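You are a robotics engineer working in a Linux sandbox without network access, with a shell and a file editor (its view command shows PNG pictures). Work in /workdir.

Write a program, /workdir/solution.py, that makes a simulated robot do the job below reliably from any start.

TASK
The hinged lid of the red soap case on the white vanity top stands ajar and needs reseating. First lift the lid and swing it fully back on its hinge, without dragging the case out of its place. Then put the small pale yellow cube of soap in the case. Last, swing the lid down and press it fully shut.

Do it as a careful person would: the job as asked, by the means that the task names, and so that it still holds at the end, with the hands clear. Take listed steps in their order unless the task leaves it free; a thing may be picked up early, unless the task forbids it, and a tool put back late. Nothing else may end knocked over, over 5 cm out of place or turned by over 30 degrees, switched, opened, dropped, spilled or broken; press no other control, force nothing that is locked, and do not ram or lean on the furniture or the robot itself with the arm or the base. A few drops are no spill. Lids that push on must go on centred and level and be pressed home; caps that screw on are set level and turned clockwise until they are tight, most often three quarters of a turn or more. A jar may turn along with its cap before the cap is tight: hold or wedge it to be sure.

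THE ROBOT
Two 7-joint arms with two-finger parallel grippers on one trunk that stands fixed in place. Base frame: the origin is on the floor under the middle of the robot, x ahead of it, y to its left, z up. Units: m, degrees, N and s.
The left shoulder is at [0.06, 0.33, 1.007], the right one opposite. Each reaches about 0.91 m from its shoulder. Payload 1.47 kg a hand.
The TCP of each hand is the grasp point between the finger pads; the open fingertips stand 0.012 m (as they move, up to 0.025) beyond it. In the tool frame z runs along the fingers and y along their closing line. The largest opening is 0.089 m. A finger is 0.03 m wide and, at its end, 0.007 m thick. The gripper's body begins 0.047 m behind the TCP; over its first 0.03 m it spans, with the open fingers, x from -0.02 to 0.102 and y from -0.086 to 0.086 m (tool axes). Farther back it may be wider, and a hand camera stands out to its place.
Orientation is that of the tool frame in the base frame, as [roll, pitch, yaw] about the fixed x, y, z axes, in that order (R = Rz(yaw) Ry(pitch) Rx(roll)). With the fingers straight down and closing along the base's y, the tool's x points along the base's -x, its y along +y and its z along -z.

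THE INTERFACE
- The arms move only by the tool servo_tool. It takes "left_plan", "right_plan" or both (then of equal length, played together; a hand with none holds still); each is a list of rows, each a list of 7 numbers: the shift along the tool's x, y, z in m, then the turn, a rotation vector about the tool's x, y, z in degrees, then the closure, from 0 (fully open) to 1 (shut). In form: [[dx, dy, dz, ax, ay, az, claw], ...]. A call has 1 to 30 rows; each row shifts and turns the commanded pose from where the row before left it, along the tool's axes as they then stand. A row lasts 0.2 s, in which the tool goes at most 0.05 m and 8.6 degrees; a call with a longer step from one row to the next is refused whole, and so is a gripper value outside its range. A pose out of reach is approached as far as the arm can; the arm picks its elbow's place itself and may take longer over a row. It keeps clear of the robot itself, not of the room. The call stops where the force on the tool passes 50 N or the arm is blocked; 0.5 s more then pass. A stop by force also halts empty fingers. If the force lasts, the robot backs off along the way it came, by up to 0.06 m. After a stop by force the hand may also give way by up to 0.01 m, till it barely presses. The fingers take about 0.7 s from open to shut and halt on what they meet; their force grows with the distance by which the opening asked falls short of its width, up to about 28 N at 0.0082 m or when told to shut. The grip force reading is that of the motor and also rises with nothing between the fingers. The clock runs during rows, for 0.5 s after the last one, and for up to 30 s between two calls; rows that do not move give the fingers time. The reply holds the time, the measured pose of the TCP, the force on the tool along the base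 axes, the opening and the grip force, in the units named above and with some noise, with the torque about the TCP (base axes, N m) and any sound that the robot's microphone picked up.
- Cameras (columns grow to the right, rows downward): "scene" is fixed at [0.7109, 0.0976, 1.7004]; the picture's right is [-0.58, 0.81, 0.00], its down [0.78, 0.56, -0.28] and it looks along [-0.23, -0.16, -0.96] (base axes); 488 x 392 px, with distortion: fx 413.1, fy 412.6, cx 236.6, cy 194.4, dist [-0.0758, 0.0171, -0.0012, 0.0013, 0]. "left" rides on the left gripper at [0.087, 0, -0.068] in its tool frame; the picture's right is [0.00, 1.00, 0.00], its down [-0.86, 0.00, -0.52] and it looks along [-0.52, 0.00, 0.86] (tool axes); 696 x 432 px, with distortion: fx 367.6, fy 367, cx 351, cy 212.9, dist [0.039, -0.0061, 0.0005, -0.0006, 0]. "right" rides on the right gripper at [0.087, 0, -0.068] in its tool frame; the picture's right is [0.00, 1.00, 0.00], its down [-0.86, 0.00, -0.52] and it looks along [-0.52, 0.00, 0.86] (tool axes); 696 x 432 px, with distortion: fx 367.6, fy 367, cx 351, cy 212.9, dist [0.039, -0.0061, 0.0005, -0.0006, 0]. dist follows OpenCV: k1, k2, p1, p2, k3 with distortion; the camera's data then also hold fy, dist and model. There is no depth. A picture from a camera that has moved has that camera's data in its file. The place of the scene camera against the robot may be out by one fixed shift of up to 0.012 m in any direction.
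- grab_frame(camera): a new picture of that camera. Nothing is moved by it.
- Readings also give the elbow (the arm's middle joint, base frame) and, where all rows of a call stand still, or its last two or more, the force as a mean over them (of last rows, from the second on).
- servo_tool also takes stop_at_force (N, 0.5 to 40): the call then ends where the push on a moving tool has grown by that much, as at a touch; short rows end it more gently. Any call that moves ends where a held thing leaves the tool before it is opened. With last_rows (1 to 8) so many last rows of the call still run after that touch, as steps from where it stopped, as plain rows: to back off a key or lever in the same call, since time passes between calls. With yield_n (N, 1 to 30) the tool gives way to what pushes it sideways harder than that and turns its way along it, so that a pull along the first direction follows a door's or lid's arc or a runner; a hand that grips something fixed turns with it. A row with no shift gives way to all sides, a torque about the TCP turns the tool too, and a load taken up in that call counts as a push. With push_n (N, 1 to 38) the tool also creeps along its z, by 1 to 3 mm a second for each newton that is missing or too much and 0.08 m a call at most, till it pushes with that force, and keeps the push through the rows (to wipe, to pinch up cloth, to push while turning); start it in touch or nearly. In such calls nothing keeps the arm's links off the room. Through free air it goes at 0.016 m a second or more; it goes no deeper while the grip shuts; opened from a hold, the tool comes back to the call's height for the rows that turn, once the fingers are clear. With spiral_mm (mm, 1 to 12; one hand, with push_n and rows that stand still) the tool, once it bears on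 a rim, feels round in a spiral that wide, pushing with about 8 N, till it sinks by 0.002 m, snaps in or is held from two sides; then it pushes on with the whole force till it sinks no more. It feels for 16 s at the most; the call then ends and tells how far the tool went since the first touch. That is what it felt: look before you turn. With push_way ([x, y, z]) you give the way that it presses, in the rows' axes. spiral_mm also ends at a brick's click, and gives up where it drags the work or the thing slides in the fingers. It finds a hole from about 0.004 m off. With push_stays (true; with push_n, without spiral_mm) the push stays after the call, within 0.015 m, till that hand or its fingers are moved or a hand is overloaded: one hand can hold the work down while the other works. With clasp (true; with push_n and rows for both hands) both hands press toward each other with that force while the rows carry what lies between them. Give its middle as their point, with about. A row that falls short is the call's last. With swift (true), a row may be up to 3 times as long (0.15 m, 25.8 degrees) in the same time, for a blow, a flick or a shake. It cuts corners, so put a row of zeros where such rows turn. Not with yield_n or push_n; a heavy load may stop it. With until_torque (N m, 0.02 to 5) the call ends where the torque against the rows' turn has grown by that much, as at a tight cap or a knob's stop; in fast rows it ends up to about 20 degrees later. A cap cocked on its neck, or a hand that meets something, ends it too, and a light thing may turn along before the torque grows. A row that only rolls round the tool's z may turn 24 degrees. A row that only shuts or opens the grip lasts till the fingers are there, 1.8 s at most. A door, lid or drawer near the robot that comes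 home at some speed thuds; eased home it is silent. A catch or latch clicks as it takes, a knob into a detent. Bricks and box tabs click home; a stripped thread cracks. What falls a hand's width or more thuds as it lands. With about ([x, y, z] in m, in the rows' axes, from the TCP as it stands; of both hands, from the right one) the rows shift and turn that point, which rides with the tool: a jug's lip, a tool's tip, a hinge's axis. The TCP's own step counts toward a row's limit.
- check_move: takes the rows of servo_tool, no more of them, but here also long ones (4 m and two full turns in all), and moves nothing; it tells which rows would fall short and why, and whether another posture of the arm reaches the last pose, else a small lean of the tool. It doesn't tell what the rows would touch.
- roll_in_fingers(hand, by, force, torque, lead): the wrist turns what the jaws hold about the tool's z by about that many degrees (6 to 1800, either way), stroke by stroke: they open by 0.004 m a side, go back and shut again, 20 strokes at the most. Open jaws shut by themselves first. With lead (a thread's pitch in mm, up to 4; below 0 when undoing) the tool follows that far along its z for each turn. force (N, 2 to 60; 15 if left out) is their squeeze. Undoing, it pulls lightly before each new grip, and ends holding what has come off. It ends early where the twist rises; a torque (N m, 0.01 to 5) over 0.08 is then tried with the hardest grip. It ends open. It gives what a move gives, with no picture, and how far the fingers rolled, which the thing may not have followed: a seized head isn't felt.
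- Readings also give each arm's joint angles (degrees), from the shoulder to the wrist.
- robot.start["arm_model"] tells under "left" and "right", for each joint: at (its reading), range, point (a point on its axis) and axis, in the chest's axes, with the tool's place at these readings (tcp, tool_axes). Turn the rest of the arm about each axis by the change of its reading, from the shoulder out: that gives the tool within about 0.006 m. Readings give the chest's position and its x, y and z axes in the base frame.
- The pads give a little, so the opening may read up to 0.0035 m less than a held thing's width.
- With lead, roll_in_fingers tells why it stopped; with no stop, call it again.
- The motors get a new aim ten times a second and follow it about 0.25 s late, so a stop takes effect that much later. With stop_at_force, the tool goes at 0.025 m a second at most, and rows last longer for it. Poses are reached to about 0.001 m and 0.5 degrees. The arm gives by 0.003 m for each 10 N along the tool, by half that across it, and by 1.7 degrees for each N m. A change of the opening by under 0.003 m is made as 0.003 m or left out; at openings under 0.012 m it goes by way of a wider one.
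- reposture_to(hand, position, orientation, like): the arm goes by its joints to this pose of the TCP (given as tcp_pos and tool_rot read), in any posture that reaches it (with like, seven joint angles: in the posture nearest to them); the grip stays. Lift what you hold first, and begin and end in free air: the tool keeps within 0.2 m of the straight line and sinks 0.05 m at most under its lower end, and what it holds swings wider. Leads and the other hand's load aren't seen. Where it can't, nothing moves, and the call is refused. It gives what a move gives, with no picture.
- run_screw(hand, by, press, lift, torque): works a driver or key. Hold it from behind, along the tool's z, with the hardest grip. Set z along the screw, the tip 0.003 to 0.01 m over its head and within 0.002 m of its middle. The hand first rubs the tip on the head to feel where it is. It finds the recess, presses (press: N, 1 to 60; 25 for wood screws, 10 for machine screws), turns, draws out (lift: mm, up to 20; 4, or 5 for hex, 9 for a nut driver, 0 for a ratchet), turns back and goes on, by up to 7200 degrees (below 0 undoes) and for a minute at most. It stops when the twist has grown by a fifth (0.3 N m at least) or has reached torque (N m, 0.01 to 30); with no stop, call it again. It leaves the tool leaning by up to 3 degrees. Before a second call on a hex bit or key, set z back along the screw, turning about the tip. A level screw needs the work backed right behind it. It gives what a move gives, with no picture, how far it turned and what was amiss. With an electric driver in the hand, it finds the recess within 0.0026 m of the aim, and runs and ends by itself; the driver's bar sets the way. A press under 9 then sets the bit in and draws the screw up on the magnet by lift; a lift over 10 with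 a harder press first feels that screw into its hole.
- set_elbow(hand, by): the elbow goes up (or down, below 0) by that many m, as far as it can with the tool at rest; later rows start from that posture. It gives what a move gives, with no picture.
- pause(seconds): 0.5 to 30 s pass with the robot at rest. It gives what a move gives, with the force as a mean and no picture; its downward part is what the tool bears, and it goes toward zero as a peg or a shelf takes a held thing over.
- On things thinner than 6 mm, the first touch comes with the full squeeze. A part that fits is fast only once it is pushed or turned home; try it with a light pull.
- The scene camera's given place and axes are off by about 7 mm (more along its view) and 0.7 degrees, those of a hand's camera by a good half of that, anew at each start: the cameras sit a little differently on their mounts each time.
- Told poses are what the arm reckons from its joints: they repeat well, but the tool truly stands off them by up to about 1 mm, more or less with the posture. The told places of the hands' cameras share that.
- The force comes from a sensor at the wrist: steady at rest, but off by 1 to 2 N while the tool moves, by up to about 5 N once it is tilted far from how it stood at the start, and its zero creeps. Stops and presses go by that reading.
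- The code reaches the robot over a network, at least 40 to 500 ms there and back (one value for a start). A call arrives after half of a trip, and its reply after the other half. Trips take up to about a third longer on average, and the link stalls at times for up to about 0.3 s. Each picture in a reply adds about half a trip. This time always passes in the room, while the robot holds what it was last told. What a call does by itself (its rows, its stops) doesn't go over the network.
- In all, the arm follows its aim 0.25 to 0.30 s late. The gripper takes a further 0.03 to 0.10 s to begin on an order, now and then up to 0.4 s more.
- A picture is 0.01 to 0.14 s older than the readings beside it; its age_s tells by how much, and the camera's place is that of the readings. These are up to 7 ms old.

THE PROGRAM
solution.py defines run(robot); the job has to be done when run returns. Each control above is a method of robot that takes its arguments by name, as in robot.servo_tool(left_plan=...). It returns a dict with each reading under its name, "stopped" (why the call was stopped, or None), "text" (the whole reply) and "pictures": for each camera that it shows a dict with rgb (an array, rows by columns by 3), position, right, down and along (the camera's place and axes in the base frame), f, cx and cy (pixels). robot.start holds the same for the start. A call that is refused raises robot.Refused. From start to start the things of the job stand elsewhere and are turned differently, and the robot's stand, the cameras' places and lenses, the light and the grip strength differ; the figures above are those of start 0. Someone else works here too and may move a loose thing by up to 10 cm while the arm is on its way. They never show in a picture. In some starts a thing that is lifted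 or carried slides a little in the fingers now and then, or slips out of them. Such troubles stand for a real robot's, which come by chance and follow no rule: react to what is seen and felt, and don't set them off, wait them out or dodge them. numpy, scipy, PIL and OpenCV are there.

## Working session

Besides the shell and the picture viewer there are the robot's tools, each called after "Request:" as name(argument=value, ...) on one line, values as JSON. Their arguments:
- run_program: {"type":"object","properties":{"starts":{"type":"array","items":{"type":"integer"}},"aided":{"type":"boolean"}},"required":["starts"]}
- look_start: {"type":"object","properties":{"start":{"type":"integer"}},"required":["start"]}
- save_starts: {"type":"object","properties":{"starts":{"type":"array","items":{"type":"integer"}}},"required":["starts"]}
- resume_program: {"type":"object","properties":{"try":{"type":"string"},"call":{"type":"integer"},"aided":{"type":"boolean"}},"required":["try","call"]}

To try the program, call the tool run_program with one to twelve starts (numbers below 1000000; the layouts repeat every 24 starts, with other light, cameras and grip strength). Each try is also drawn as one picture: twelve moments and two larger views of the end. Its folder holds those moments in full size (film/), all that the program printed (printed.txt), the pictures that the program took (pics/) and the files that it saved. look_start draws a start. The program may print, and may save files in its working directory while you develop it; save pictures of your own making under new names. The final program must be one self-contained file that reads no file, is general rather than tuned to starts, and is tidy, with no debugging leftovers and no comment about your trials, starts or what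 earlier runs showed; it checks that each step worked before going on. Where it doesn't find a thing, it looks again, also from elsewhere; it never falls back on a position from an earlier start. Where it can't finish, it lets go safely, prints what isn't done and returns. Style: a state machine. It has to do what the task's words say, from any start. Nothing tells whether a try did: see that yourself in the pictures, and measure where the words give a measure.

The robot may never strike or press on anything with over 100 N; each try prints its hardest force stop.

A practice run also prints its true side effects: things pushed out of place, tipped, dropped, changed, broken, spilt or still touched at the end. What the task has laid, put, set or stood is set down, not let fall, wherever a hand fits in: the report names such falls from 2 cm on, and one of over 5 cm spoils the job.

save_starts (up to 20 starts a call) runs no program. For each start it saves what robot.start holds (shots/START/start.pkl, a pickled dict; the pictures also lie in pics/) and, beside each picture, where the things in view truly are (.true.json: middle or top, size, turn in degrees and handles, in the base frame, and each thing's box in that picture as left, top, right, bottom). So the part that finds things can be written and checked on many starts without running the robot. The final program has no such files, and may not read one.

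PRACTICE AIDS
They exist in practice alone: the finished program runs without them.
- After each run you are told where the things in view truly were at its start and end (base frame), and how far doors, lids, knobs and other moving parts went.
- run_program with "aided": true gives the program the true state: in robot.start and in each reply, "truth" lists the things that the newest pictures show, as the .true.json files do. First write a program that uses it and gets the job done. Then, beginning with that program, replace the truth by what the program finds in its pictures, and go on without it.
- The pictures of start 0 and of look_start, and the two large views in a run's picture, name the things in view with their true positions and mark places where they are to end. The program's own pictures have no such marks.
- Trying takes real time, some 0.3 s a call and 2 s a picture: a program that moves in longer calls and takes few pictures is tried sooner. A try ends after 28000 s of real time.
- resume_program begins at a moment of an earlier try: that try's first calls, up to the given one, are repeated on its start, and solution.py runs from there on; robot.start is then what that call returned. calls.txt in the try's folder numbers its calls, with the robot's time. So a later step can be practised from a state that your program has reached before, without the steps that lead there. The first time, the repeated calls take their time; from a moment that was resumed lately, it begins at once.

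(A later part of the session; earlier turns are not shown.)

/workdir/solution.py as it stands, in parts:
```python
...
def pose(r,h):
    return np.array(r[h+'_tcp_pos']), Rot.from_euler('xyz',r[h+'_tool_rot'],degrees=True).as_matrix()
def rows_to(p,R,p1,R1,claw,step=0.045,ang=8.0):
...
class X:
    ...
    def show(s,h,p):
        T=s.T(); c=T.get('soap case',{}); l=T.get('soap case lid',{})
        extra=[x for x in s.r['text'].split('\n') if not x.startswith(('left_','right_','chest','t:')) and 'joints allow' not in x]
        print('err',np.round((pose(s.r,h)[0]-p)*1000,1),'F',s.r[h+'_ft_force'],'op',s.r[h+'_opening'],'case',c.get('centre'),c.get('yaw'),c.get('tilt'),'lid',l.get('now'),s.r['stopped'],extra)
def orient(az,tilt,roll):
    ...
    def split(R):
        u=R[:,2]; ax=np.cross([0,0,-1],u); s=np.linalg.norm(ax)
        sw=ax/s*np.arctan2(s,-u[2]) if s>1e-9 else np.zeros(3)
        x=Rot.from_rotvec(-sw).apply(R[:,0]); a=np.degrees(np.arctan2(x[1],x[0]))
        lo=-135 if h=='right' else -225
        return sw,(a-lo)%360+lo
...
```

```bash
cd /workdir; cat > dev/p1_base.py <<'EOF'
import cv2
import numpy as np
from scipy import ndimage
from scipy.spatial.transform import Rotation

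UP = np.array([0.0, 0.0, 1.0])
SIDES = ("left", "right")

# The robot (m, degrees).
WRIST_BACK, WRIST_OFFSET, ARM_STRETCH, ROLL_LIMIT = 0.247, 0.076, 0.632, 145.0
FULL_OPENING, FINGER_HALF_WIDTH, TIP_THICKNESS = 0.089, 0.0155, 0.006
CAMERA_PLACE = np.array([0.087, 0.0, -0.068])
CAMERA_AIM = np.array([-0.52, 0.0, 0.854])


class Setback(Exception):
    """A step did not work, and may be tried again after a new look."""


# ------------------------------------------------------------------ geometry

def unit(v):
    return v / np.maximum(np.linalg.norm(v, axis=-1, keepdims=True), 1e-9)


def wrap(degrees, period=360.0):
    return (degrees + period / 2) % period - period / 2


def turn(axis, degrees):
    return Rotation.from_euler(axis, degrees, degrees=True).as_matrix()


def tool_frame(heading, tilt, roll=0.0):
    """Fingers leaning from straight down toward a heading; at roll 0 the camera rides on top."""
    return turn("ZYZ", [heading, 180.0 - tilt, 180.0 + roll])


def line(a, b, step):
    """Evenly spaced points from a (left out) to b."""
    count = max(1, int(np.ceil(np.linalg.norm(b - a) / step)))
    return a + np.outer(np.arange(1, count + 1) / count, b - a)


# ------------------------------------------------------------------ the arms

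def tip_depth(opening):
    """How far the fingertips stand beyond the TCP."""
    return np.sqrt(0.055 ** 2 - (opening / 2 - 0.009) ** 2) - 0.030


def hand_balls(opening):
    """Balls (x, y, z, radius) that cover a hand, in its tool frame; the fingers come first."""
    tip, pad, balls = tip_depth(opening), opening / 2, []
    for y, z, radius in ((0.003, 0.003, 0.003), (0.003, 0.014, 0.003), (0.009, 0.0145, 0.003),
                         (0.006, 0.024, 0.006), (0.006, 0.032, 0.006), (0.007, 0.041, 0.007)):
        reach = FINGER_HALF_WIDTH - radius
        for x in np.linspace(-reach, reach, 5 if radius < 0.005 else 3):
            balls += [(x, s * (pad + y), tip - z, radius) for s in (-1, 1)]
    for s in (-1, 1):
        balls += [(0, s * (pad + y), tip - z, 0.013) for y, z in ((0.012, 0.052), (0.026, 0.064), (0.040, 0.071))]
        balls += [(x, s * 0.045, -0.056, 0.010) for x in (-0.016, 0.016)]
    for z, y, radius in ((-0.072, 0.028, 0.029), (-0.100, 0.024, 0.034), (-0.130, 0.016, 0.039)):
        balls += [(0, s * y, z, radius) for s in (-1, 0, 1)]
    balls += [(0.094, 0, -0.084, 0.022), (0.070, 0, -0.103, 0.010), (0.053, 0, -0.115, 0.010),
              (-0.043, 0, -0.102, 0.027), (0, 0, -0.168, 0.050), (0, 0, -0.210, 0.048), (0, 0, -0.250, 0.048)]
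    return np.array(balls)


FINGER_BALLS = 48


class Arm:
    """One arm: where it is, what it reaches and the room that it takes up."""

    def __init__(self, side, start):
        self.side = side
        self.shoulder = np.add(start["chest position"], start["arm_model"][side]["point"][0])
        self.read(start)
        self.resync()
        self.grip = self.opening

    def read(self, reply):
        self.place = np.array(reply[self.side + "_tcp_pos"])
        self.frame = turn("xyz", reply[self.side + "_tool_rot"])
        self.force = np.array(reply[self.side + "_ft_force"])
        self.opening = reply[self.side + "_opening"]

    def resync(self):
        """Take the measured pose as the commanded one."""
        self.aim = (self.place, self.frame)

    def heading(self, place):
        away = place - self.shoulder
        return np.degrees(np.arctan2(away[..., 1], away[..., 0]))

    def wrist(self, places, frames):
        """The wrist's centre, and the way from the tool's axis to it."""
        axis = frames[..., 2]
        centre = places - WRIST_BACK * axis
        inward = self.shoulder - centre
        inward = unit(inward - np.sum(inward * axis, -1, keepdims=True) * axis)
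        return centre + WRIST_OFFSET * inward, inward

    def spare_reach(self, places, frames):
        """How much further the arm could stretch; below 0 where the pose is not to be had."""
        wrist, inward = self.wrist(places, frames)
        spare = ARM_STRETCH - np.linalg.norm(wrist - self.shoulder, axis=-1)
        rolled = -np.sum(inward * frames[..., 0], -1) < np.cos(np.radians(ROLL_LIMIT))
        return np.where(rolled, -1.0, spare)

    def within_reach(self, place, frame):
        """The place, drawn in toward the shoulder as far as need be."""
        inward = unit((self.shoulder - place) * [1, 1, 0])
        for _ in range(4):
            lack = np.linalg.norm(self.wrist(place, frame)[0] - self.shoulder) - ARM_STRETCH
            place = place + inward * max(lack, 0.0)
        return place

    def balls(self, places, frames, opening):
        """Centres (pose, ball, xyz) and radii of the balls that cover the hand and the forearm."""
        places, hand = np.atleast_2d(places), hand_balls(opening)
        wrist = self.wrist(places, frames)[0]
        back = unit(self.shoulder - wrist)
        forearm = wrist[:, None] + back[:, None] * np.array([0.0, 0.08, 0.16])[:, None]
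        centres = places[:, None] + hand[:, :3] @ np.swapaxes(frames, -1, -2)
        return np.concatenate([centres, forearm], 1), np.r_[hand[:, 3], 0.07, 0.07, 0.07]

    def lean_and_twist(self, place, frame):
        """A frame as a lean from straight down, and the camera's turn from pointing outward."""
        axis = np.cross(-UP, frame[:, 2])
        lean = unit(axis) * np.arccos(np.clip(-frame[2, 2], -1, 1))
        camera = Rotation.from_rotvec(-lean).apply(frame[:, 0])
        heading = self.heading(place)
        return lean, heading + wrap(np.degrees(np.arctan2(camera[1], camera[0])) - heading)

    def route(self, start, goal, height, detour=0.0, haste=1.0):
        """Poses that rise to a height, cross over and sink to the goal, the camera turning round the far side."""
        (lean0, twist0), (lean1, twist1) = self.lean_and_twist(*start), self.lean_and_twist(*goal)
        tops = [np.r_[p[:2], max(p[2], height)] for p in (start[0], goal[0])]
        home = unit((self.shoulder * [1, 1.5, 1] - (tops[0] + tops[1]) / 2) * [1, 1, 0])
        swing = abs(twist1 - twist0) + np.degrees(np.linalg.norm(lean1 - lean0))
        count = 1 + int(max(np.linalg.norm(tops[1] - tops[0]) + 2 * detour, 0.005 * swing * haste) / 0.035)
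        poses = [(p, start[1]) for p in line(start[0], tops[0], 0.03)]
        for t in np.arange(1, count + 1) / count:
            s = min(1.0, t * haste)
            frame = Rotation.from_rotvec(lean0 + s * (lean1 - lean0)).as_matrix()
            place = tops[0] + t * (tops[1] - tops[0]) + home * detour * np.sin(np.pi * t)
            poses.append((place, frame @ tool_frame(twist0 + s * (twist1 - twist0), 0)))
        poses += [(p, goal[1]) for p in line(tops[1], goal[0], 0.03)]
        return [(self.within_reach(p, frame), frame) for p, frame in poses[:-1]] + [goal]

    def rows(self, poses, step):
        """Rows of servo_tool through the poses, each with the pose that it ends at."""
        place, frame = self.aim
        claw, rows = float(np.clip(1 - self.grip / FULL_OPENING, 0, 1)), []
        for next_place, next_frame in poses:
            swing = Rotation.from_matrix(frame.T @ next_frame).as_rotvec(degrees=True)
            count = int(max(1, np.ceil(np.linalg.norm(next_place - place) / step), np.ceil(np.linalg.norm(swing) / 8)))
            shift, swing = (next_place - place) / count, swing / count
            for _ in range(count):
                row = [float(v) for v in (*(frame.T @ shift), *swing, claw)]
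                place, frame = place + shift, frame @ Rotation.from_rotvec(swing, degrees=True).as_matrix()
                rows.append((row, (place, frame)))
        return rows

    def viewpoint(self, target, tilt, roll, floor, veer=0.0):
        """A pose that shows the target with all of the hand above a height, leaning on till it is in reach."""
        hand = hand_balls(FULL_OPENING)
        for lean in np.arange(tilt, 86, 5):
            frame = tool_frame(self.heading(target) + veer, lean, roll)
            sight = unit(frame @ (CAMERA_AIM + [0.08, 0, 0]))
            lowest = np.min((hand[:, :3] - CAMERA_PLACE) @ frame[2] - hand[:, 3])
            camera = target + sight * (floor - lowest - target[2]) / min(sight[2], -0.4)
            place = camera - frame @ CAMERA_PLACE
            if self.spare_reach(place, frame) > 0.01:
                break
        return self.within_reach(place, frame), frame

    def rest(self):
        """A pose back from the vanity, from which the camera overlooks it."""
        place = self.shoulder + [0.33, 0.0, 0.08]
        return place, tool_frame(-25 * np.sign(self.shoulder[1]), 65)
EOF
cat > dev/e4.py <<'EOF'
import pickle
def run(robot):
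    arms={s:Arm(s,robot.start) for s in SIDES}
    T={t['name']:t for t in robot.start['truth']}
    c=np.array(T['soap case']['centre'])+[0,0,0.01]
    pics=[(k,v) for k,v in robot.start['pictures'].items()]
    def go(goals,h=1.0):
        rows={s:arms[s].rows(arms[s].route(arms[s].aim,g,h),0.045) for s,g in goals.items()}
        for s,rs in rows.items():
            for i in range(0,len(rs),30):
                r=robot.servo_tool(**{s+'_plan':[a for a,b in rs[i:i+30]]})
                arms[s].read(r); arms[s].aim=rs[i:i+30][-1][1]
                extra=[x for x in r['text'].split('\n') if not x.startswith(('left_','right_','chest','t:')) and 'joints allow' not in x]
            a=arms[s]
            print(s,len(rs),np.round((a.place-a.aim[0])*1000,1),r[s+'_joint angles'],r[s+'_elbow'],round(float(a.spare_reach(*a.aim)),3),extra)
            if np.linalg.norm(a.place-a.aim[0])>0.003: a.resync()
    def grab(k):
        g=robot.grab_frame(camera=k); pics.append((k,g['pictures'][k])); T.update({t['name']:t for t in g['truth']})
    go({s:arms[s].rest() for s in SIDES})
    for k in ('scene','left','right'): grab(k)
    for s in SIDES:
        for tilt,roll in ((25,-80),(15,0),(25,80),(70,0)):
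            go({s:arms[s].viewpoint(c,tilt,roll,0.82+0.14)}); grab(s)
        go({s:arms[s].rest()})
    key='%.3f_%.3f'%tuple(robot.start['left_tcp_pos'][:2])
    pickle.dump(dict(pics=pics,truth=T,truth0=robot.start['truth'],start={k:v for k,v in robot.start.items() if k!='pictures'}),open('survey.pkl','wb'))
EOF
cat dev/p1_base.py dev/e4.py > solution.py
```

```text
(no output)
```

Request:
run_program(starts=[5,6], aided=true)

```text
start 5: the program ran to its end; ended at 62 s after 25 calls; force stops 0; side effects: none; picture: runs/009_start5/film.png
truly, at the start (base frame, m): soap case lid middle [0.728, 0.247, 0.875], turned to 29.8 degrees (shut 0.0, open 130.0); soap cube middle [0.572, -0.044, 0.832], turned -25.0 degrees; soap case middle [0.726, 0.254, 0.836], turned -163.0 degrees; drinking glass middle [0.619, 0.39, 0.868], turned -90.0 degrees; hair dryer middle [0.799, -0.171, 0.852], turned -90.0 degrees; hair dryer switch middle [0.794, -0.212, 0.872], turned to -9.0 degrees (shut -9.0, open 9.0)
truly, at the end (base frame, m): soap case lid middle [0.728, 0.247, 0.875], turned to 29.8 degrees (shut 0.0, open 130.0); soap cube middle [0.572, -0.044, 0.832], turned -25.0 degrees; soap case middle [0.726, 0.254, 0.836], turned -163.0 degrees; drinking glass middle [0.619, 0.39, 0.868], turned -90.0 degrees; hair roller middle [0.739, 0.35, 0.851], turned -90.0 degrees; hair roller middle [0.739, 0.41, 0.851], turned -90.0 degrees; tissue wad middle [0.608, 0.623, 0.834], turned -89.0 degrees
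truly, parts that move: soap case lid turns from 0 (shut) to 130 (open) degrees: 29.8 at the start, 29.8 to 29.8 on the way, 29.8 at the end; hair dryer switch turns from -9 (shut) to 9 (open) degrees: -9 at the start, -9 to -9 on the way, -9 at the end; roller heater switch turns from -9 (shut) to 9 (open) degrees: -9 at the start, -9 to -9 on the way, -9 at the end; vaporiser switch turns from -9 (shut) to 9 (open) degrees: -9 at the start, -9 to -9 on the way, -9 at the end; charger contact lid turns from 0 (shut) to 100 (open) degrees: 100 at the start, 100 to 100 on the way, 100 at the end; brush head turns from 0 (shut) to 360 (open) degrees: -0 at the start, -0 to -0 on the way, -0 at the end; vanity top right drawer slides from 0 (shut) to 362 (open) mm: 0 at the start, 0 to 0 on the way, 0 at the end; toothbrush button slides from 0 (shut) to 3 (open) mm: -0 at the start, -0 to -0 on the way, -0 at the end
left 34 [-0.3  0.1  0.2] [15.1, -79.9, -32.4, 174.7, -1.0, 22.8, -34.4] [-0.2041, 0.43, 1.102] 0.465 []
right 34 [-0.4  0.9 -0.3] [2.3, -73.7, -14.6, 172.9, 39.4, 27.8, -60.9] [-0.2061, -0.354, 1.1381] 0.465 []
left 23 [ 0.6  0.4 -0.1] [12.6, 9.8, -9.6, 110.2, 5.0, 35.4, 73.6] [0.16, 0.317, 1.2869] 0.162 []
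left 15 [ 0.1 -0.1  2.1] [5.8, 24.0, 0.8, 88.4, -0.5, 52.4, 0.5] [0.226, 0.3119, 1.2531] 0.085 []
left 15 [-0.3  0.2 -0.5] [-1.5, 9.7, 11.6, 110.6, -5.5, 35.0, -73.0] [0.1598, 0.3222, 1.287] 0.162 []
left 20 [-0.3 -0.5  0.1] [6.9, -5.0, -0.1, 165.6, 0.6, -50.4, -0.3] [0.0869, 0.3271, 1.3031] 0.418 []
left 8 [-0.2 -0.9 -0.1] [30.9, -92.7, -51.1, 171.4, -50.4, 32.9, -1.2] [-0.172, 0.5159, 1.0259] 0.465 []
right 21 [0.4 0.3 0.6] [22.2, 48.5, 39.0, 63.1, -42.1, 44.2, -56.8] [0.2761, -0.206, 1.171] 0.028 []
right 15 [0.5 0.2 2.8] [26.0, 47.9, 24.4, 65.4, -29.3, 30.8, 15.3] [0.275, -0.201, 1.1681] 0.03 []
right 15 [-0.2  0.   0.1] [28.7, 43.0, 14.7, 65.6, -11.7, 37.7, 82.2] [0.2611, -0.205, 1.187] 0.028 []
right 19 [ 0.  -0.3  0.6] [72.7, 32.2, -42.4, 118.9, -20.5, -38.5, 34.2] [0.15, -0.1599, 1.2341] 0.202 []
right 17 [-0.7  0.2  1. ] [9.9, -76.9, -23.8, 174.0, 18.6, 24.1, -46.9] [-0.2069, -0.398, 1.1201] 0.465 []

start 6: the program ran to its end; ended at 65 s after 25 calls; force stops 0; side effects: none; picture: runs/009_start6/film.png
truly, at the start (base frame, m): soap case lid middle [0.561, 0.227, 0.875], turned to 29.8 degrees (shut 0.0, open 130.0); soap cube middle [0.541, -0.235, 0.832], turned -112.0 degrees; soap case middle [0.558, 0.233, 0.836], turned -153.0 degrees; drinking glass middle [0.569, 0.34, 0.868], turned -90.0 degrees
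truly, at the end (base frame, m): soap case lid middle [0.561, 0.227, 0.875], turned to 29.8 degrees (shut 0.0, open 130.0); soap cube middle [0.541, -0.235, 0.832], turned -112.0 degrees; soap case middle [0.558, 0.233, 0.836], turned -153.0 degrees; drinking glass middle [0.569, 0.34, 0.868], turned -90.0 degrees; brush head middle [0.678, 0.52, 1.032], turned to -0.0 degrees (shut 0.0, open 360.0); hair roller middle [0.689, 0.3, 0.851], turned -90.0 degrees; hair roller middle [0.689, 0.36, 0.851], turned -90.0 degrees; tissue wad middle [0.558, 0.573, 0.834], turned -89.0 degrees; electric toothbrush middle [0.689, 0.52, 0.93], turned -90.0 degrees; hair dryer middle [0.749, -0.221, 0.852], turned -90.0 degrees; hair dryer switch middle [0.744, -0.262, 0.872], turned to -9.0 degrees (shut -9.0, open 9.0)
truly, parts that move: soap case lid turns from 0 (shut) to 130 (open) degrees: 29.8 at the start, 29.8 to 29.8 on the way, 29.8 at the end; brush head turns from 0 (shut) to 360 (open) degrees: -0 at the start, -0 to -0 on the way, -0 at the end; hair dryer switch turns from -9 (shut) to 9 (open) degrees: -9 at the start, -9 to -9 on the way, -9 at the end; toothbrush button slides from 0 (shut) to 3 (open) mm: -0 at the start, -0 to -0 on the way, -0 at the end; roller heater switch turns from -9 (shut) to 9 (open) degrees: -9 at the start, -9 to -9 on the way, -9 at the end; vaporiser switch turns from -9 (shut) to 9 (open) degrees: -9 at the start, -9 to -9 on the way, -9 at the end; vanity top middle drawer slides from 0 (shut) to 362 (open) mm: 0 at the start, 0 to 0 on the way, 0 at the end
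left 34 [ 0.   0.6 -0.1] [18.6, -81.8, -38.1, 174.1, -14.2, 23.7, -26.1] [-0.1989, 0.451, 1.0901] 0.465 []
right 34 [0.6 0.2 0.5] [8.6, -75.5, -21.8, 173.4, 23.6, 24.8, -50.5] [-0.2061, -0.39, 1.128] 0.465 []
left 22 [-0.7  0.3 -0.4] [2.2, -21.8, 4.3, 143.6, 6.6, 33.2, 70.8] [-0.0001, 0.3279, 1.2989] 0.307 []
left 15 [-0.1  0.2  0.6] [13.2, -6.9, -2.1, 127.9, -0.3, 43.9, 0.2] [0.0771, 0.3281, 1.3042] 0.234 []
left 15 [-0.4 -0.3  0. ] [25.6, -21.8, -9.8, 143.2, -10.5, 33.9, -67.6] [0.009, 0.364, 1.2979] 0.307 []
left 20 [ 1.8 -1.5 -0. ] [10.9, -66.6, -24.6, 176.0, -146.3, -2.2, 120.2] [-0.1812, 0.399, 1.1671] 0.581 []
left 7 [ 3.8 -3.5  0.9] [19.7, -49.0, -39.1, 145.1, -153.2, -29.4, 113.9] [-0.1121, 0.4271, 1.2301] 0.465 []
right 23 [-0.2  0.4 -0.2] [27.4, 28.2, 29.9, 87.8, -21.8, 43.6, -64.4] [0.2069, -0.2239, 1.2441] 0.086 []
right 15 [-0.3  1.   1. ] [38.6, 37.2, 15.1, 71.0, -11.8, 53.0, 5.8] [0.222, -0.184, 1.2101] 0.04 []
right 15 [0.7 0.7 0.9] [43.9, 25.3, 2.3, 88.1, 0.2, 41.6, 77.1] [0.1831, -0.2089, 1.249] 0.086 []
right 20 [0.  0.7 1. ] [40.0, 7.5, 9.3, 149.4, 1.7, -46.8, -1.9] [0.1229, -0.2661, 1.291] 0.337 []
right 15 [0.5 0.4 0.9] [24.5, -85.8, -45.1, 172.8, -33.2, 26.6, -12.9] [-0.188, -0.484, 1.0648] 0.465 []
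```

```bash
cd /workdir && ls -la . dev view runs | head -120 && cat dev/p1_base.py
```

```text
.:
total 44
drwxr-xr-x  8 agent agent  4096 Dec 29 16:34 .
drwxr-xr-x 22 root  root   4096 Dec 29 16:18 ..
drwxr-xr-x  2 agent agent  4096 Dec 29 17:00 dev
drwxr-xr-x  2 agent agent  4096 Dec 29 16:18 pics
drwxr-xr-x 10 agent agent  4096 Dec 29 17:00 runs
drwxr-xr-x 26 agent agent  4096 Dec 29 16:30 shots
-rw-r--r--  1 agent agent 10274 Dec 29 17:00 solution.py
drwxr-xr-x  3 agent agent  4096 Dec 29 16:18 start0
drwxr-xr-x  2 agent agent  4096 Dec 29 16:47 view

dev:
total 56
drwxr-xr-x 2 agent agent 4096 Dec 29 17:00 .
drwxr-xr-x 8 agent agent 4096 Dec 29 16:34 ..
-rw-r--r-- 1 agent agent  972 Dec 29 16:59 colours.py
-rw-r--r-- 1 agent agent 1201 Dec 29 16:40 e1.py
-rw-r--r-- 1 agent agent 1960 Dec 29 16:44 e2.py
-rw-r--r-- 1 agent agent 2496 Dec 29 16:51 e3.py
-rw-r--r-- 1 agent agent 1557 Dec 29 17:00 e4.py
-rw-r--r-- 1 agent agent 2453 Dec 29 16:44 explib.py
-rw-r--r-- 1 agent agent 4313 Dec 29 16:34 geofit.py
-rw-r--r-- 1 agent agent 1417 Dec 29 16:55 handview.py
-rw-r--r-- 1 agent agent 8717 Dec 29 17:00 p1_base.py

runs:
total 40
drwxr-xr-x 10 agent agent 4096 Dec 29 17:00 .
drwxr-xr-x  8 agent agent 4096 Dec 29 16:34 ..
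drwxr-xr-x  4 agent agent 4096 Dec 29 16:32 003_start1
drwxr-xr-x  4 agent agent 4096 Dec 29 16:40 004_start1
drwxr-xr-x  4 agent agent 4096 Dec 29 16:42 005_start1
drwxr-xr-x  4 agent agent 4096 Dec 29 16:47 006_start1
drwxr-xr-x  4 agent agent 4096 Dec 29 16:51 007_start1
drwxr-xr-x  4 agent agent 4096 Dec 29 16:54 008_start1
drwxr-xr-x  4 agent agent 4096 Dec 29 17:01 009_start5
drwxr-xr-x  4 agent agent 4096 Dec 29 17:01 009_start6

view:
total 10308
drwxr-xr-x 2 agent agent    4096 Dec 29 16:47 .
drwxr-xr-x 8 agent agent    4096 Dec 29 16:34 ..
-rw-r--r-- 1 agent agent 2177245 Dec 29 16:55 a.png
-rw-r--r-- 1 agent agent 1534189 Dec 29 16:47 b.png
-rw-r--r-- 1 agent agent 3460742 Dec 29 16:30 scenes0.png
-rw-r--r-- 1 agent agent 3369699 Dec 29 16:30 scenes1.png
import cv2
import numpy as np
from scipy import ndimage
from scipy.spatial.transform import Rotation

UP = np.array([0.0, 0.0, 1.0])
SIDES = ("left", "right")

# The robot (m, degrees).
WRIST_BACK, WRIST_OFFSET, ARM_STRETCH, ROLL_LIMIT = 0.247, 0.076, 0.632, 145.0
FULL_OPENING, FINGER_HALF_WIDTH, TIP_THICKNESS = 0.089, 0.0155, 0.006
CAMERA_PLACE = np.array([0.087, 0.0, -0.068])
CAMERA_AIM = np.array([-0.52, 0.0, 0.854])


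class Setback(Exception):
    """A step did not work, and may be tried again after a new look."""


# ------------------------------------------------------------------ geometry

def unit(v):
    return v / np.maximum(np.linalg.norm(v, axis=-1, keepdims=True), 1e-9)


def wrap(degrees, period=360.0):
    return (degrees + period / 2) % period - period / 2


def turn(axis, degrees):
    return Rotation.from_euler(axis, degrees, degrees=True).as_matrix()


def tool_frame(heading, tilt, roll=0.0):
    """Fingers leaning from straight down toward a heading; at roll 0 the camera rides on top."""
    return turn("ZYZ", [heading, 180.0 - tilt, 180.0 + roll])


def line(a, b, step):
    """Evenly spaced points from a (left out) to b."""
    count = max(1, int(np.ceil(np.linalg.norm(b - a) / step)))
    return a + np.outer(np.arange(1, count + 1) / count, b - a)


# ------------------------------------------------------------------ the arms

def tip_depth(opening):
    """How far the fingertips stand beyond the TCP."""
    return np.sqrt(0.055 ** 2 - (opening / 2 - 0.009) ** 2) - 0.030


def hand_balls(opening):
    """Balls (x, y, z, radius) that cover a hand, in its tool frame; the fingers come first."""
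    tip, pad, balls = tip_depth(opening), opening / 2, []
    for y, z, radius in ((0.003, 0.003, 0.003), (0.003, 0.014, 0.003), (0.009, 0.0145, 0.003),
                         (0.006, 0.024, 0.006), (0.006, 0.032, 0.006), (0.007, 0.041, 0.007)):
        reach = FINGER_HALF_WIDTH - radius
        for x in np.linspace(-reach, reach, 5 if radius < 0.005 else 3):
            balls += [(x, s * (pad + y), tip - z, radius) for s in (-1, 1)]
    for s in (-1, 1):
        balls += [(0, s * (pad + y), tip - z, 0.013) for y, z in ((0.012, 0.052), (0.026, 0.064), (0.040, 0.071))]
        balls += [(x, s * 0.045, -0.056, 0.010) for x in (-0.016, 0.016)]
    for z, y, radius in ((-0.072, 0.028, 0.029), (-0.100, 0.024, 0.034), (-0.130, 0.016, 0.039)):
        balls += [(0, s * y, z, radius) for s in (-1, 0, 1)]
    balls += [(0.094, 0, -0.084, 0.022), (0.070, 0, -0.103, 0.010), (0.053, 0, -0.115, 0.010),
              (-0.043, 0, -0.102, 0.027), (0, 0, -0.168, 0.050), (0, 0, -0.210, 0.048), (0, 0, -0.250, 0.048)]
    return np.array(balls)


FINGER_BALLS = 48


class Arm:
    """One arm: where it is, what it reaches and the room that it takes up."""

    def __init__(self, side, start):
        self.side = side
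        self.shoulder = np.add(start["chest position"], start["arm_model"][side]["point"][0])
        self.read(start)
        self.resync()
        self.grip = self.opening

    def read(self, reply):
        self.place = np.array(reply[self.side + "_tcp_pos"])
        self.frame = turn("xyz", reply[self.side + "_tool_rot"])
        self.force = np.array(reply[self.side + "_ft_force"])
        self.opening = reply[self.side + "_opening"]

    def resync(self):
        """Take the measured pose as the commanded one."""
        self.aim = (self.place, self.frame)

    def heading(self, place):
        away = place - self.shoulder
        return np.degrees(np.arctan2(away[..., 1], away[..., 0]))

    def wrist(self, places, frames):
        """The wrist's centre, and the way from the tool's axis to it."""
        axis = frames[..., 2]
        centre = places - WRIST_BACK * axis
        inward = self.shoulder - centre
        inward = unit(inward - np.sum(inward * axis, -1, keepdims=True) * axis)
        return centre + WRIST_OFFSET * inward, inward

    def spare_reach(self, places, frames):
        """How much further the arm could stretch; below 0 where the pose is not to be had."""
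        wrist, inward = self.wrist(places, frames)
        spare = ARM_STRETCH - np.linalg.norm(wrist - self.shoulder, axis=-1)
        rolled = -np.sum(inward * frames[..., 0], -1) < np.cos(np.radians(ROLL_LIMIT))
        return np.where(rolled, -1.0, spare)

    def within_reach(self, place, frame):
        """The place, drawn in toward the shoulder as far as need be."""
        inward = unit((self.shoulder - place) * [1, 1, 0])
        for _ in range(4):
            lack = np.linalg.norm(self.wrist(place, frame)[0] - self.shoulder) - ARM_STRETCH
            place = place + inward * max(lack, 0.0)
        return place

    def balls(self, places, frames, opening):
        """Centres (pose, ball, xyz) and radii of the balls that cover the hand and the forearm."""
        places, hand = np.atleast_2d(places), hand_balls(opening)
        wrist = self.wrist(places, frames)[0]
        back = unit(self.shoulder - wrist)
        forearm = wrist[:, None] + back[:, None] * np.array([0.0, 0.08, 0.16])[:, None]
        centres = places[:, None] + hand[:, :3] @ np.swapaxes(frames, -1, -2)
        return np.concatenate([centres, forearm], 1), np.r_[hand[:, 3], 0.07, 0.07, 0.07]

    def lean_and_twist(self, place, frame):
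        """A frame as a lean from straight down, and the camera's turn from pointing outward."""
        axis = np.cross(-UP, frame[:, 2])
        lean = unit(axis) * np.arccos(np.clip(-frame[2, 2], -1, 1))
        camera = Rotation.from_rotvec(-lean).apply(frame[:, 0])
        heading = self.heading(place)
        return lean, heading + wrap(np.degrees(np.arctan2(camera[1], camera[0])) - heading)

    def route(self, start, goal, height, detour=0.0, haste=1.0):
        """Poses that rise to a height, cross over and sink to the goal, the camera turning round the far side."""
        (lean0, twist0), (lean1, twist1) = self.lean_and_twist(*start), self.lean_and_twist(*goal)
        tops = [np.r_[p[:2], max(p[2], height)] for p in (start[0], goal[0])]
        home = unit((self.shoulder * [1, 1.5, 1] - (tops[0] + tops[1]) / 2) * [1, 1, 0])
        swing = abs(twist1 - twist0) + np.degrees(np.linalg.norm(lean1 - lean0))
        count = 1 + int(max(np.linalg.norm(tops[1] - tops[0]) + 2 * detour, 0.005 * swing * haste) / 0.035)
        poses = [(p, start[1]) for p in line(start[0], tops[0], 0.03)]
        for t in np.arange(1, count + 1) / count:
            s = min(1.0, t * haste)
            frame = Rotation.from_rotvec(lean0 + s * (lean1 - lean0)).as_matrix()
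            place = tops[0] + t * (tops[1] - tops[0]) + home * detour * np.sin(np.pi * t)
            poses.append((place, frame @ tool_frame(twist0 + s * (twist1 - twist0), 0)))
        poses += [(p, goal[1]) for p in line(tops[1], goal[0], 0.03)]
        return [(self.within_reach(p, frame), frame) for p, frame in poses[:-1]] + [goal]

    def rows(self, poses, step):
        """Rows of servo_tool through the poses, each with the pose that it ends at."""
        place, frame = self.aim
        claw, rows = float(np.clip(1 - self.grip / FULL_OPENING, 0, 1)), []
        for next_place, next_frame in poses:
            swing = Rotation.from_matrix(frame.T @ next_frame).as_rotvec(degrees=True)
            count = int(max(1, np.ceil(np.linalg.norm(next_place - place) / step), np.ceil(np.linalg.norm(swing) / 8)))
            shift, swing = (next_place - place) / count, swing / count
            for _ in range(count):
                row = [float(v) for v in (*(frame.T @ shift), *swing, claw)]
                place, frame = place + shift, frame @ Rotation.from_rotvec(swing, degrees=True).as_matrix()
                rows.append((row, (place, frame)))
        return rows

    def viewpoint(self, target, tilt, roll, floor, veer=0.0):
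        """A pose that shows the target with all of the hand above a height, leaning on till it is in reach."""
        hand = hand_balls(FULL_OPENING)
        for lean in np.arange(tilt, 86, 5):
            frame = tool_frame(self.heading(target) + veer, lean, roll)
            sight = unit(frame @ (CAMERA_AIM + [0.08, 0, 0]))
            lowest = np.min((hand[:, :3] - CAMERA_PLACE) @ frame[2] - hand[:, 3])
            camera = target + sight * (floor - lowest - target[2]) / min(sight[2], -0.4)
            place = camera - frame @ CAMERA_PLACE
            if self.spare_reach(place, frame) > 0.01:
                break
        return self.within_reach(place, frame), frame

    def rest(self):
        """A pose back from the vanity, from which the camera overlooks it."""
        place = self.shoulder + [0.33, 0.0, 0.08]
        return place, tool_frame(-25 * np.sign(self.shoulder[1]), 65)
```

```bash
cd /workdir && cat dev/e4.py && cat dev/geofit.py && cat shots/0/pics/000_scene.true.json | head -80 && cat shots/0/pics/000_scene.json
```

```text
import pickle
def run(robot):
    arms={s:Arm(s,robot.start) for s in SIDES}
    T={t['name']:t for t in robot.start['truth']}
    c=np.array(T['soap case']['centre'])+[0,0,0.01]
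    pics=[(k,v) for k,v in robot.start['pictures'].items()]
    def go(goals,h=1.0):
        rows={s:arms[s].rows(arms[s].route(arms[s].aim,g,h),0.045) for s,g in goals.items()}
        for s,rs in rows.items():
            for i in range(0,len(rs),30):
                r=robot.servo_tool(**{s+'_plan':[a for a,b in rs[i:i+30]]})
                arms[s].read(r); arms[s].aim=rs[i:i+30][-1][1]
                extra=[x for x in r['text'].split('\n') if not x.startswith(('left_','right_','chest','t:')) and 'joints allow' not in x]
            a=arms[s]
            print(s,len(rs),np.round((a.place-a.aim[0])*1000,1),r[s+'_joint angles'],r[s+'_elbow'],round(float(a.spare_reach(*a.aim)),3),extra)
            if np.linalg.norm(a.place-a.aim[0])>0.003: a.resync()
    def grab(k):
        g=robot.grab_frame(camera=k); pics.append((k,g['pictures'][k])); T.update({t['name']:t for t in g['truth']})
    go({s:arms[s].rest() for s in SIDES})
    for k in ('scene','left','right'): grab(k)
    for s in SIDES:
        for tilt,roll in ((25,-80),(15,0),(25,80),(70,0)):
            go({s:arms[s].viewpoint(c,tilt,roll,0.82+0.14)}); grab(s)
        go({s:arms[s].rest()})
    key='%.3f_%.3f'%tuple(robot.start['left_tcp_pos'][:2])
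    pickle.dump(dict(pics=pics,truth=T,truth0=robot.start['truth'],start={k:v for k,v in robot.start.items() if k!='pictures'}),open('survey.pkl','wb'))
import numpy as np, cv2, json, sys
from scipy.optimize import least_squares
from scipy.spatial.transform import Rotation as Rot
def load(base):
    c=json.load(open(base+'.json')); c['rgb']=cv2.imread(base+'.png')[:,:,::-1].copy()
    for k in ('position','right','down','along','dist'): c[k]=np.array(c[k],float)
    return c
def rr(a,b,r,n=7):
    P=[]
    for k,(sx,sy) in enumerate([(1,1),(-1,1),(-1,-1),(1,-1)]):
        t=np.linspace(0,np.pi/2,n)+k*np.pi/2
        P.append(np.c_[sx*(a-r)+r*np.cos(t),sy*(b-r)+r*np.sin(t)])
    return np.vstack(P)
def ring(a,b,r,z,inset=0):
    p=rr(a-inset,b-inset,max(r-inset,1e-4)); return np.c_[p,np.full(len(p),z)]
def parts(g,x,y,yaw,phi):
    a,b,r,h,fb,la,lb,lr,l0,l1,fl,tw,t1,tz0,tz1,hy,hz=g
    base=[ring(a,b,r,h)]+[ring(a,b,r,fb*(1-np.sin(t)),fb*(1-np.cos(t))) for t in np.linspace(0,np.pi/2,4)]
    lid=[ring(la,lb,lr,l0)]+[ring(la,lb,lr,l1-fl*(1-np.sin(t)),fl*(1-np.cos(t))) for t in np.linspace(0,np.pi/2,4)]
    tab=np.array([[sx*tw,yy,zz] for sx in(-1,1) for yy in(-t1,-0.03) for zz in(tz0,tz1)])
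    H=np.array([0,hy,hz]);Rl=Rot.from_euler('x',-phi).as_matrix()
    out=[np.vstack(base),(np.vstack(lid)-H)@Rl.T+H,(tab-H)@Rl.T+H]
    R=Rot.from_euler('z',yaw).as_matrix()
    return [p@R.T+[x,y,0.82] for p in out]
def edge_pts(c):
    im=cv2.GaussianBlur(c['rgb'].astype(np.float32),(0,0),0.6)
    R,G,B=im[...,0],im[...,1],im[...,2]
    m=((R>1.55*G+6)&(R>1.55*B+6)).astype(np.uint8)
    m=cv2.morphologyEx(m,cv2.MORPH_CLOSE,np.ones((3,3)))
    cs,_=cv2.findContours(m,cv2.RETR_EXTERNAL,cv2.CHAIN_APPROX_NONE)
    cs=max(cs,key=cv2.contourArea)[:,0].astype(float)
    from scipy.ndimage import gaussian_filter1d,map_coordinates
    sm=gaussian_filter1d(cs,2,axis=0,mode='wrap'); t=np.roll(sm,-1,0)-np.roll(sm,1,0); t/=np.linalg.norm(t,axis=1)[:,None]+1e-9
    n=np.c_[-t[:,1],t[:,0]]
    s=np.arange(-4,5.01,0.25)
    P=sm[:,None]+n[:,None]*s[None,:,None]
    g=map_coordinates(G+B,[P[...,1],P[...,0]],order=1)
    lo,hi=g[:,:3].mean(1),g[:,-3:].mean(1)
    ok=hi-lo>50
    d=np.gradient(g,axis=1); d=np.clip(d-0.5*d.max(1,keepdims=True),0,None)
    off=(d*s).sum(1)/(d.sum(1)+1e-9)
    p=(sm+n*off[:,None])[ok]
    K=np.array([[c['f'],0,c['cx']],[0,c['fy'],c['cy']],[0,0,1]])
    return p,cv2.undistortPoints(p[:,None].astype(np.float64),K,c['dist'])[:,0]
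def sd(poly,p):
    h=cv2.convexHull(poly.astype(np.float32),returnPoints=False)[:,0]; v=poly[h]
    e=np.roll(v,-1,0)-v; L=np.linalg.norm(e,axis=1); k=L>1e-7
    n=np.c_[e[:,1],-e[:,0]][k]/L[k,None]
    return (p@n.T-(v[k]*n).sum(1)).max(1)
def camproj(c,P,e):
    Rc=np.array([c['right'],c['down'],c['along']])
    q=(P-c['position'])@Rc.T
    q=(q-e[:3])@Rot.from_rotvec(e[3:]).as_matrix()
    return q[:,:2]/q[:,2:]
if __name__=='__main__':
    cams=[load(f'runs/003_start1/pics/{n}_right') for n in ['004','008','011','015','022','025']]
    E=[edge_pts(c) for c in cams]
    g0=np.array([.05,.034,.012,.032,.003,.05,.034,.012,.033,.043,.003,.014,.043,.033,.038,.034,.033])
    names='a,b,r,h,fb,la,lb,lr,l0,l1,fl,tw,t1,tz0,tz1,hy,hz'.split(',')
    sg=np.full(17,0.004); sg[[0,1,3,15,16]]=0.0003
    def res(v):
        g=v[:17];P=parts(g,*v[17:21]);e=v[21:]
        out=[np.min([sd(camproj(c,p,e),u) for p in P],0)*c['f'] for c,(_,u) in zip(cams,E)]
        return np.concatenate(out+[(g-g0)/sg*3,e/np.r_[[.003]*3,[.006]*3]*3,[(v[20]-np.radians(29.8))*1000]])
    v0=np.r_[g0,0.561,0.028,np.radians(-11),np.radians(29.8),np.zeros(6)]
    s=least_squares(res,v0,loss='soft_l1',f_scale=0.7,x_scale=0.001,diff_step=None)
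    print(dict(zip(names,np.round(s.x[:17]*1000,1).tolist())),s.x[17:19],np.degrees(s.x[19:21]),s.x[21:24]*1000,np.degrees(s.x[24:]),np.sqrt(np.mean(s.fun**2)))
    ims=[]
    for c,(p,u) in zip(cams,E):
        im=cv2.resize(c['rgb'][:,:,::-1],None,fx=2,fy=2,interpolation=cv2.INTER_CUBIC)
        K=np.array([[c['f'],0,c['cx']],[0,c['fy'],c['cy']],[0,0,1]])
        for P in parts(s.x[:17],*s.x[17:21]):
            q=camproj(c,P,s.x[21:]); px=cv2.projectPoints(np.c_[q,np.ones(len(q))],np.zeros(3),np.zeros(3),K,c['dist'])[0][:,0]
            cv2.polylines(im,[cv2.convexHull(((px*2+0.5)*16).astype(np.int32))],True,(0,255,0),1,cv2.LINE_AA,4)
        ims.append(im[0:660,380:1020])
    cv2.imwrite('view/a.png',np.vstack([np.hstack(ims[3*r:3*r+3]) for r in range(2)]))
{"time_s": 0.0, "things": [{"name": "soap case lid", "centre": [0.725, 0.07, 0.875], "handles": [[0.707, 0.041, 0.891]], "moves": "turns", "axis": [-0.85, 0.53, 0.0], "pivot": [0.739, 0.093, 0.853], "now": 29.8, "shut_open": [0.0, 130.0], "box": [185, 284, 241, 330]}, {"name": "soap cube", "centre": [0.619, -0.097, 0.832], "size": [0.027, 0.027, 0.024], "yaw": 85.0, "tilt": 0, "foot_top_z": [0.82, 0.844], "box": [173, 211, 191, 228]}, {"name": "soap case", "centre": [0.721, 0.064, 0.836], "size": [0.1, 0.068, 0.032], "yaw": -32.0, "tilt": 0, "foot_top_z": [0.82, 0.852], "box": [185, 280, 232, 302]}, {"name": "drinking glass", "centre": [0.569, 0.39, 0.868], "size": [0.068, 0.066, 0.095], "yaw": -90.0, "tilt": 0, "foot_top_z": [0.82, 0.915], "box": [370, 322, 420, 360]}]}{"position": [0.7109, 0.0976, 1.7004], "right": [-0.5807, 0.8141, 0.0], "down": [0.7821, 0.5578, -0.2777], "along": [-0.2261, -0.1613, -0.9607], "f": 413.1, "cx": 236.6, "cy": 194.4, "fy": 412.6, "dist": [-0.0758, 0.0171, -0.0012, 0.0013, 0], "model":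 "radial", "age_s": 0.041}
```

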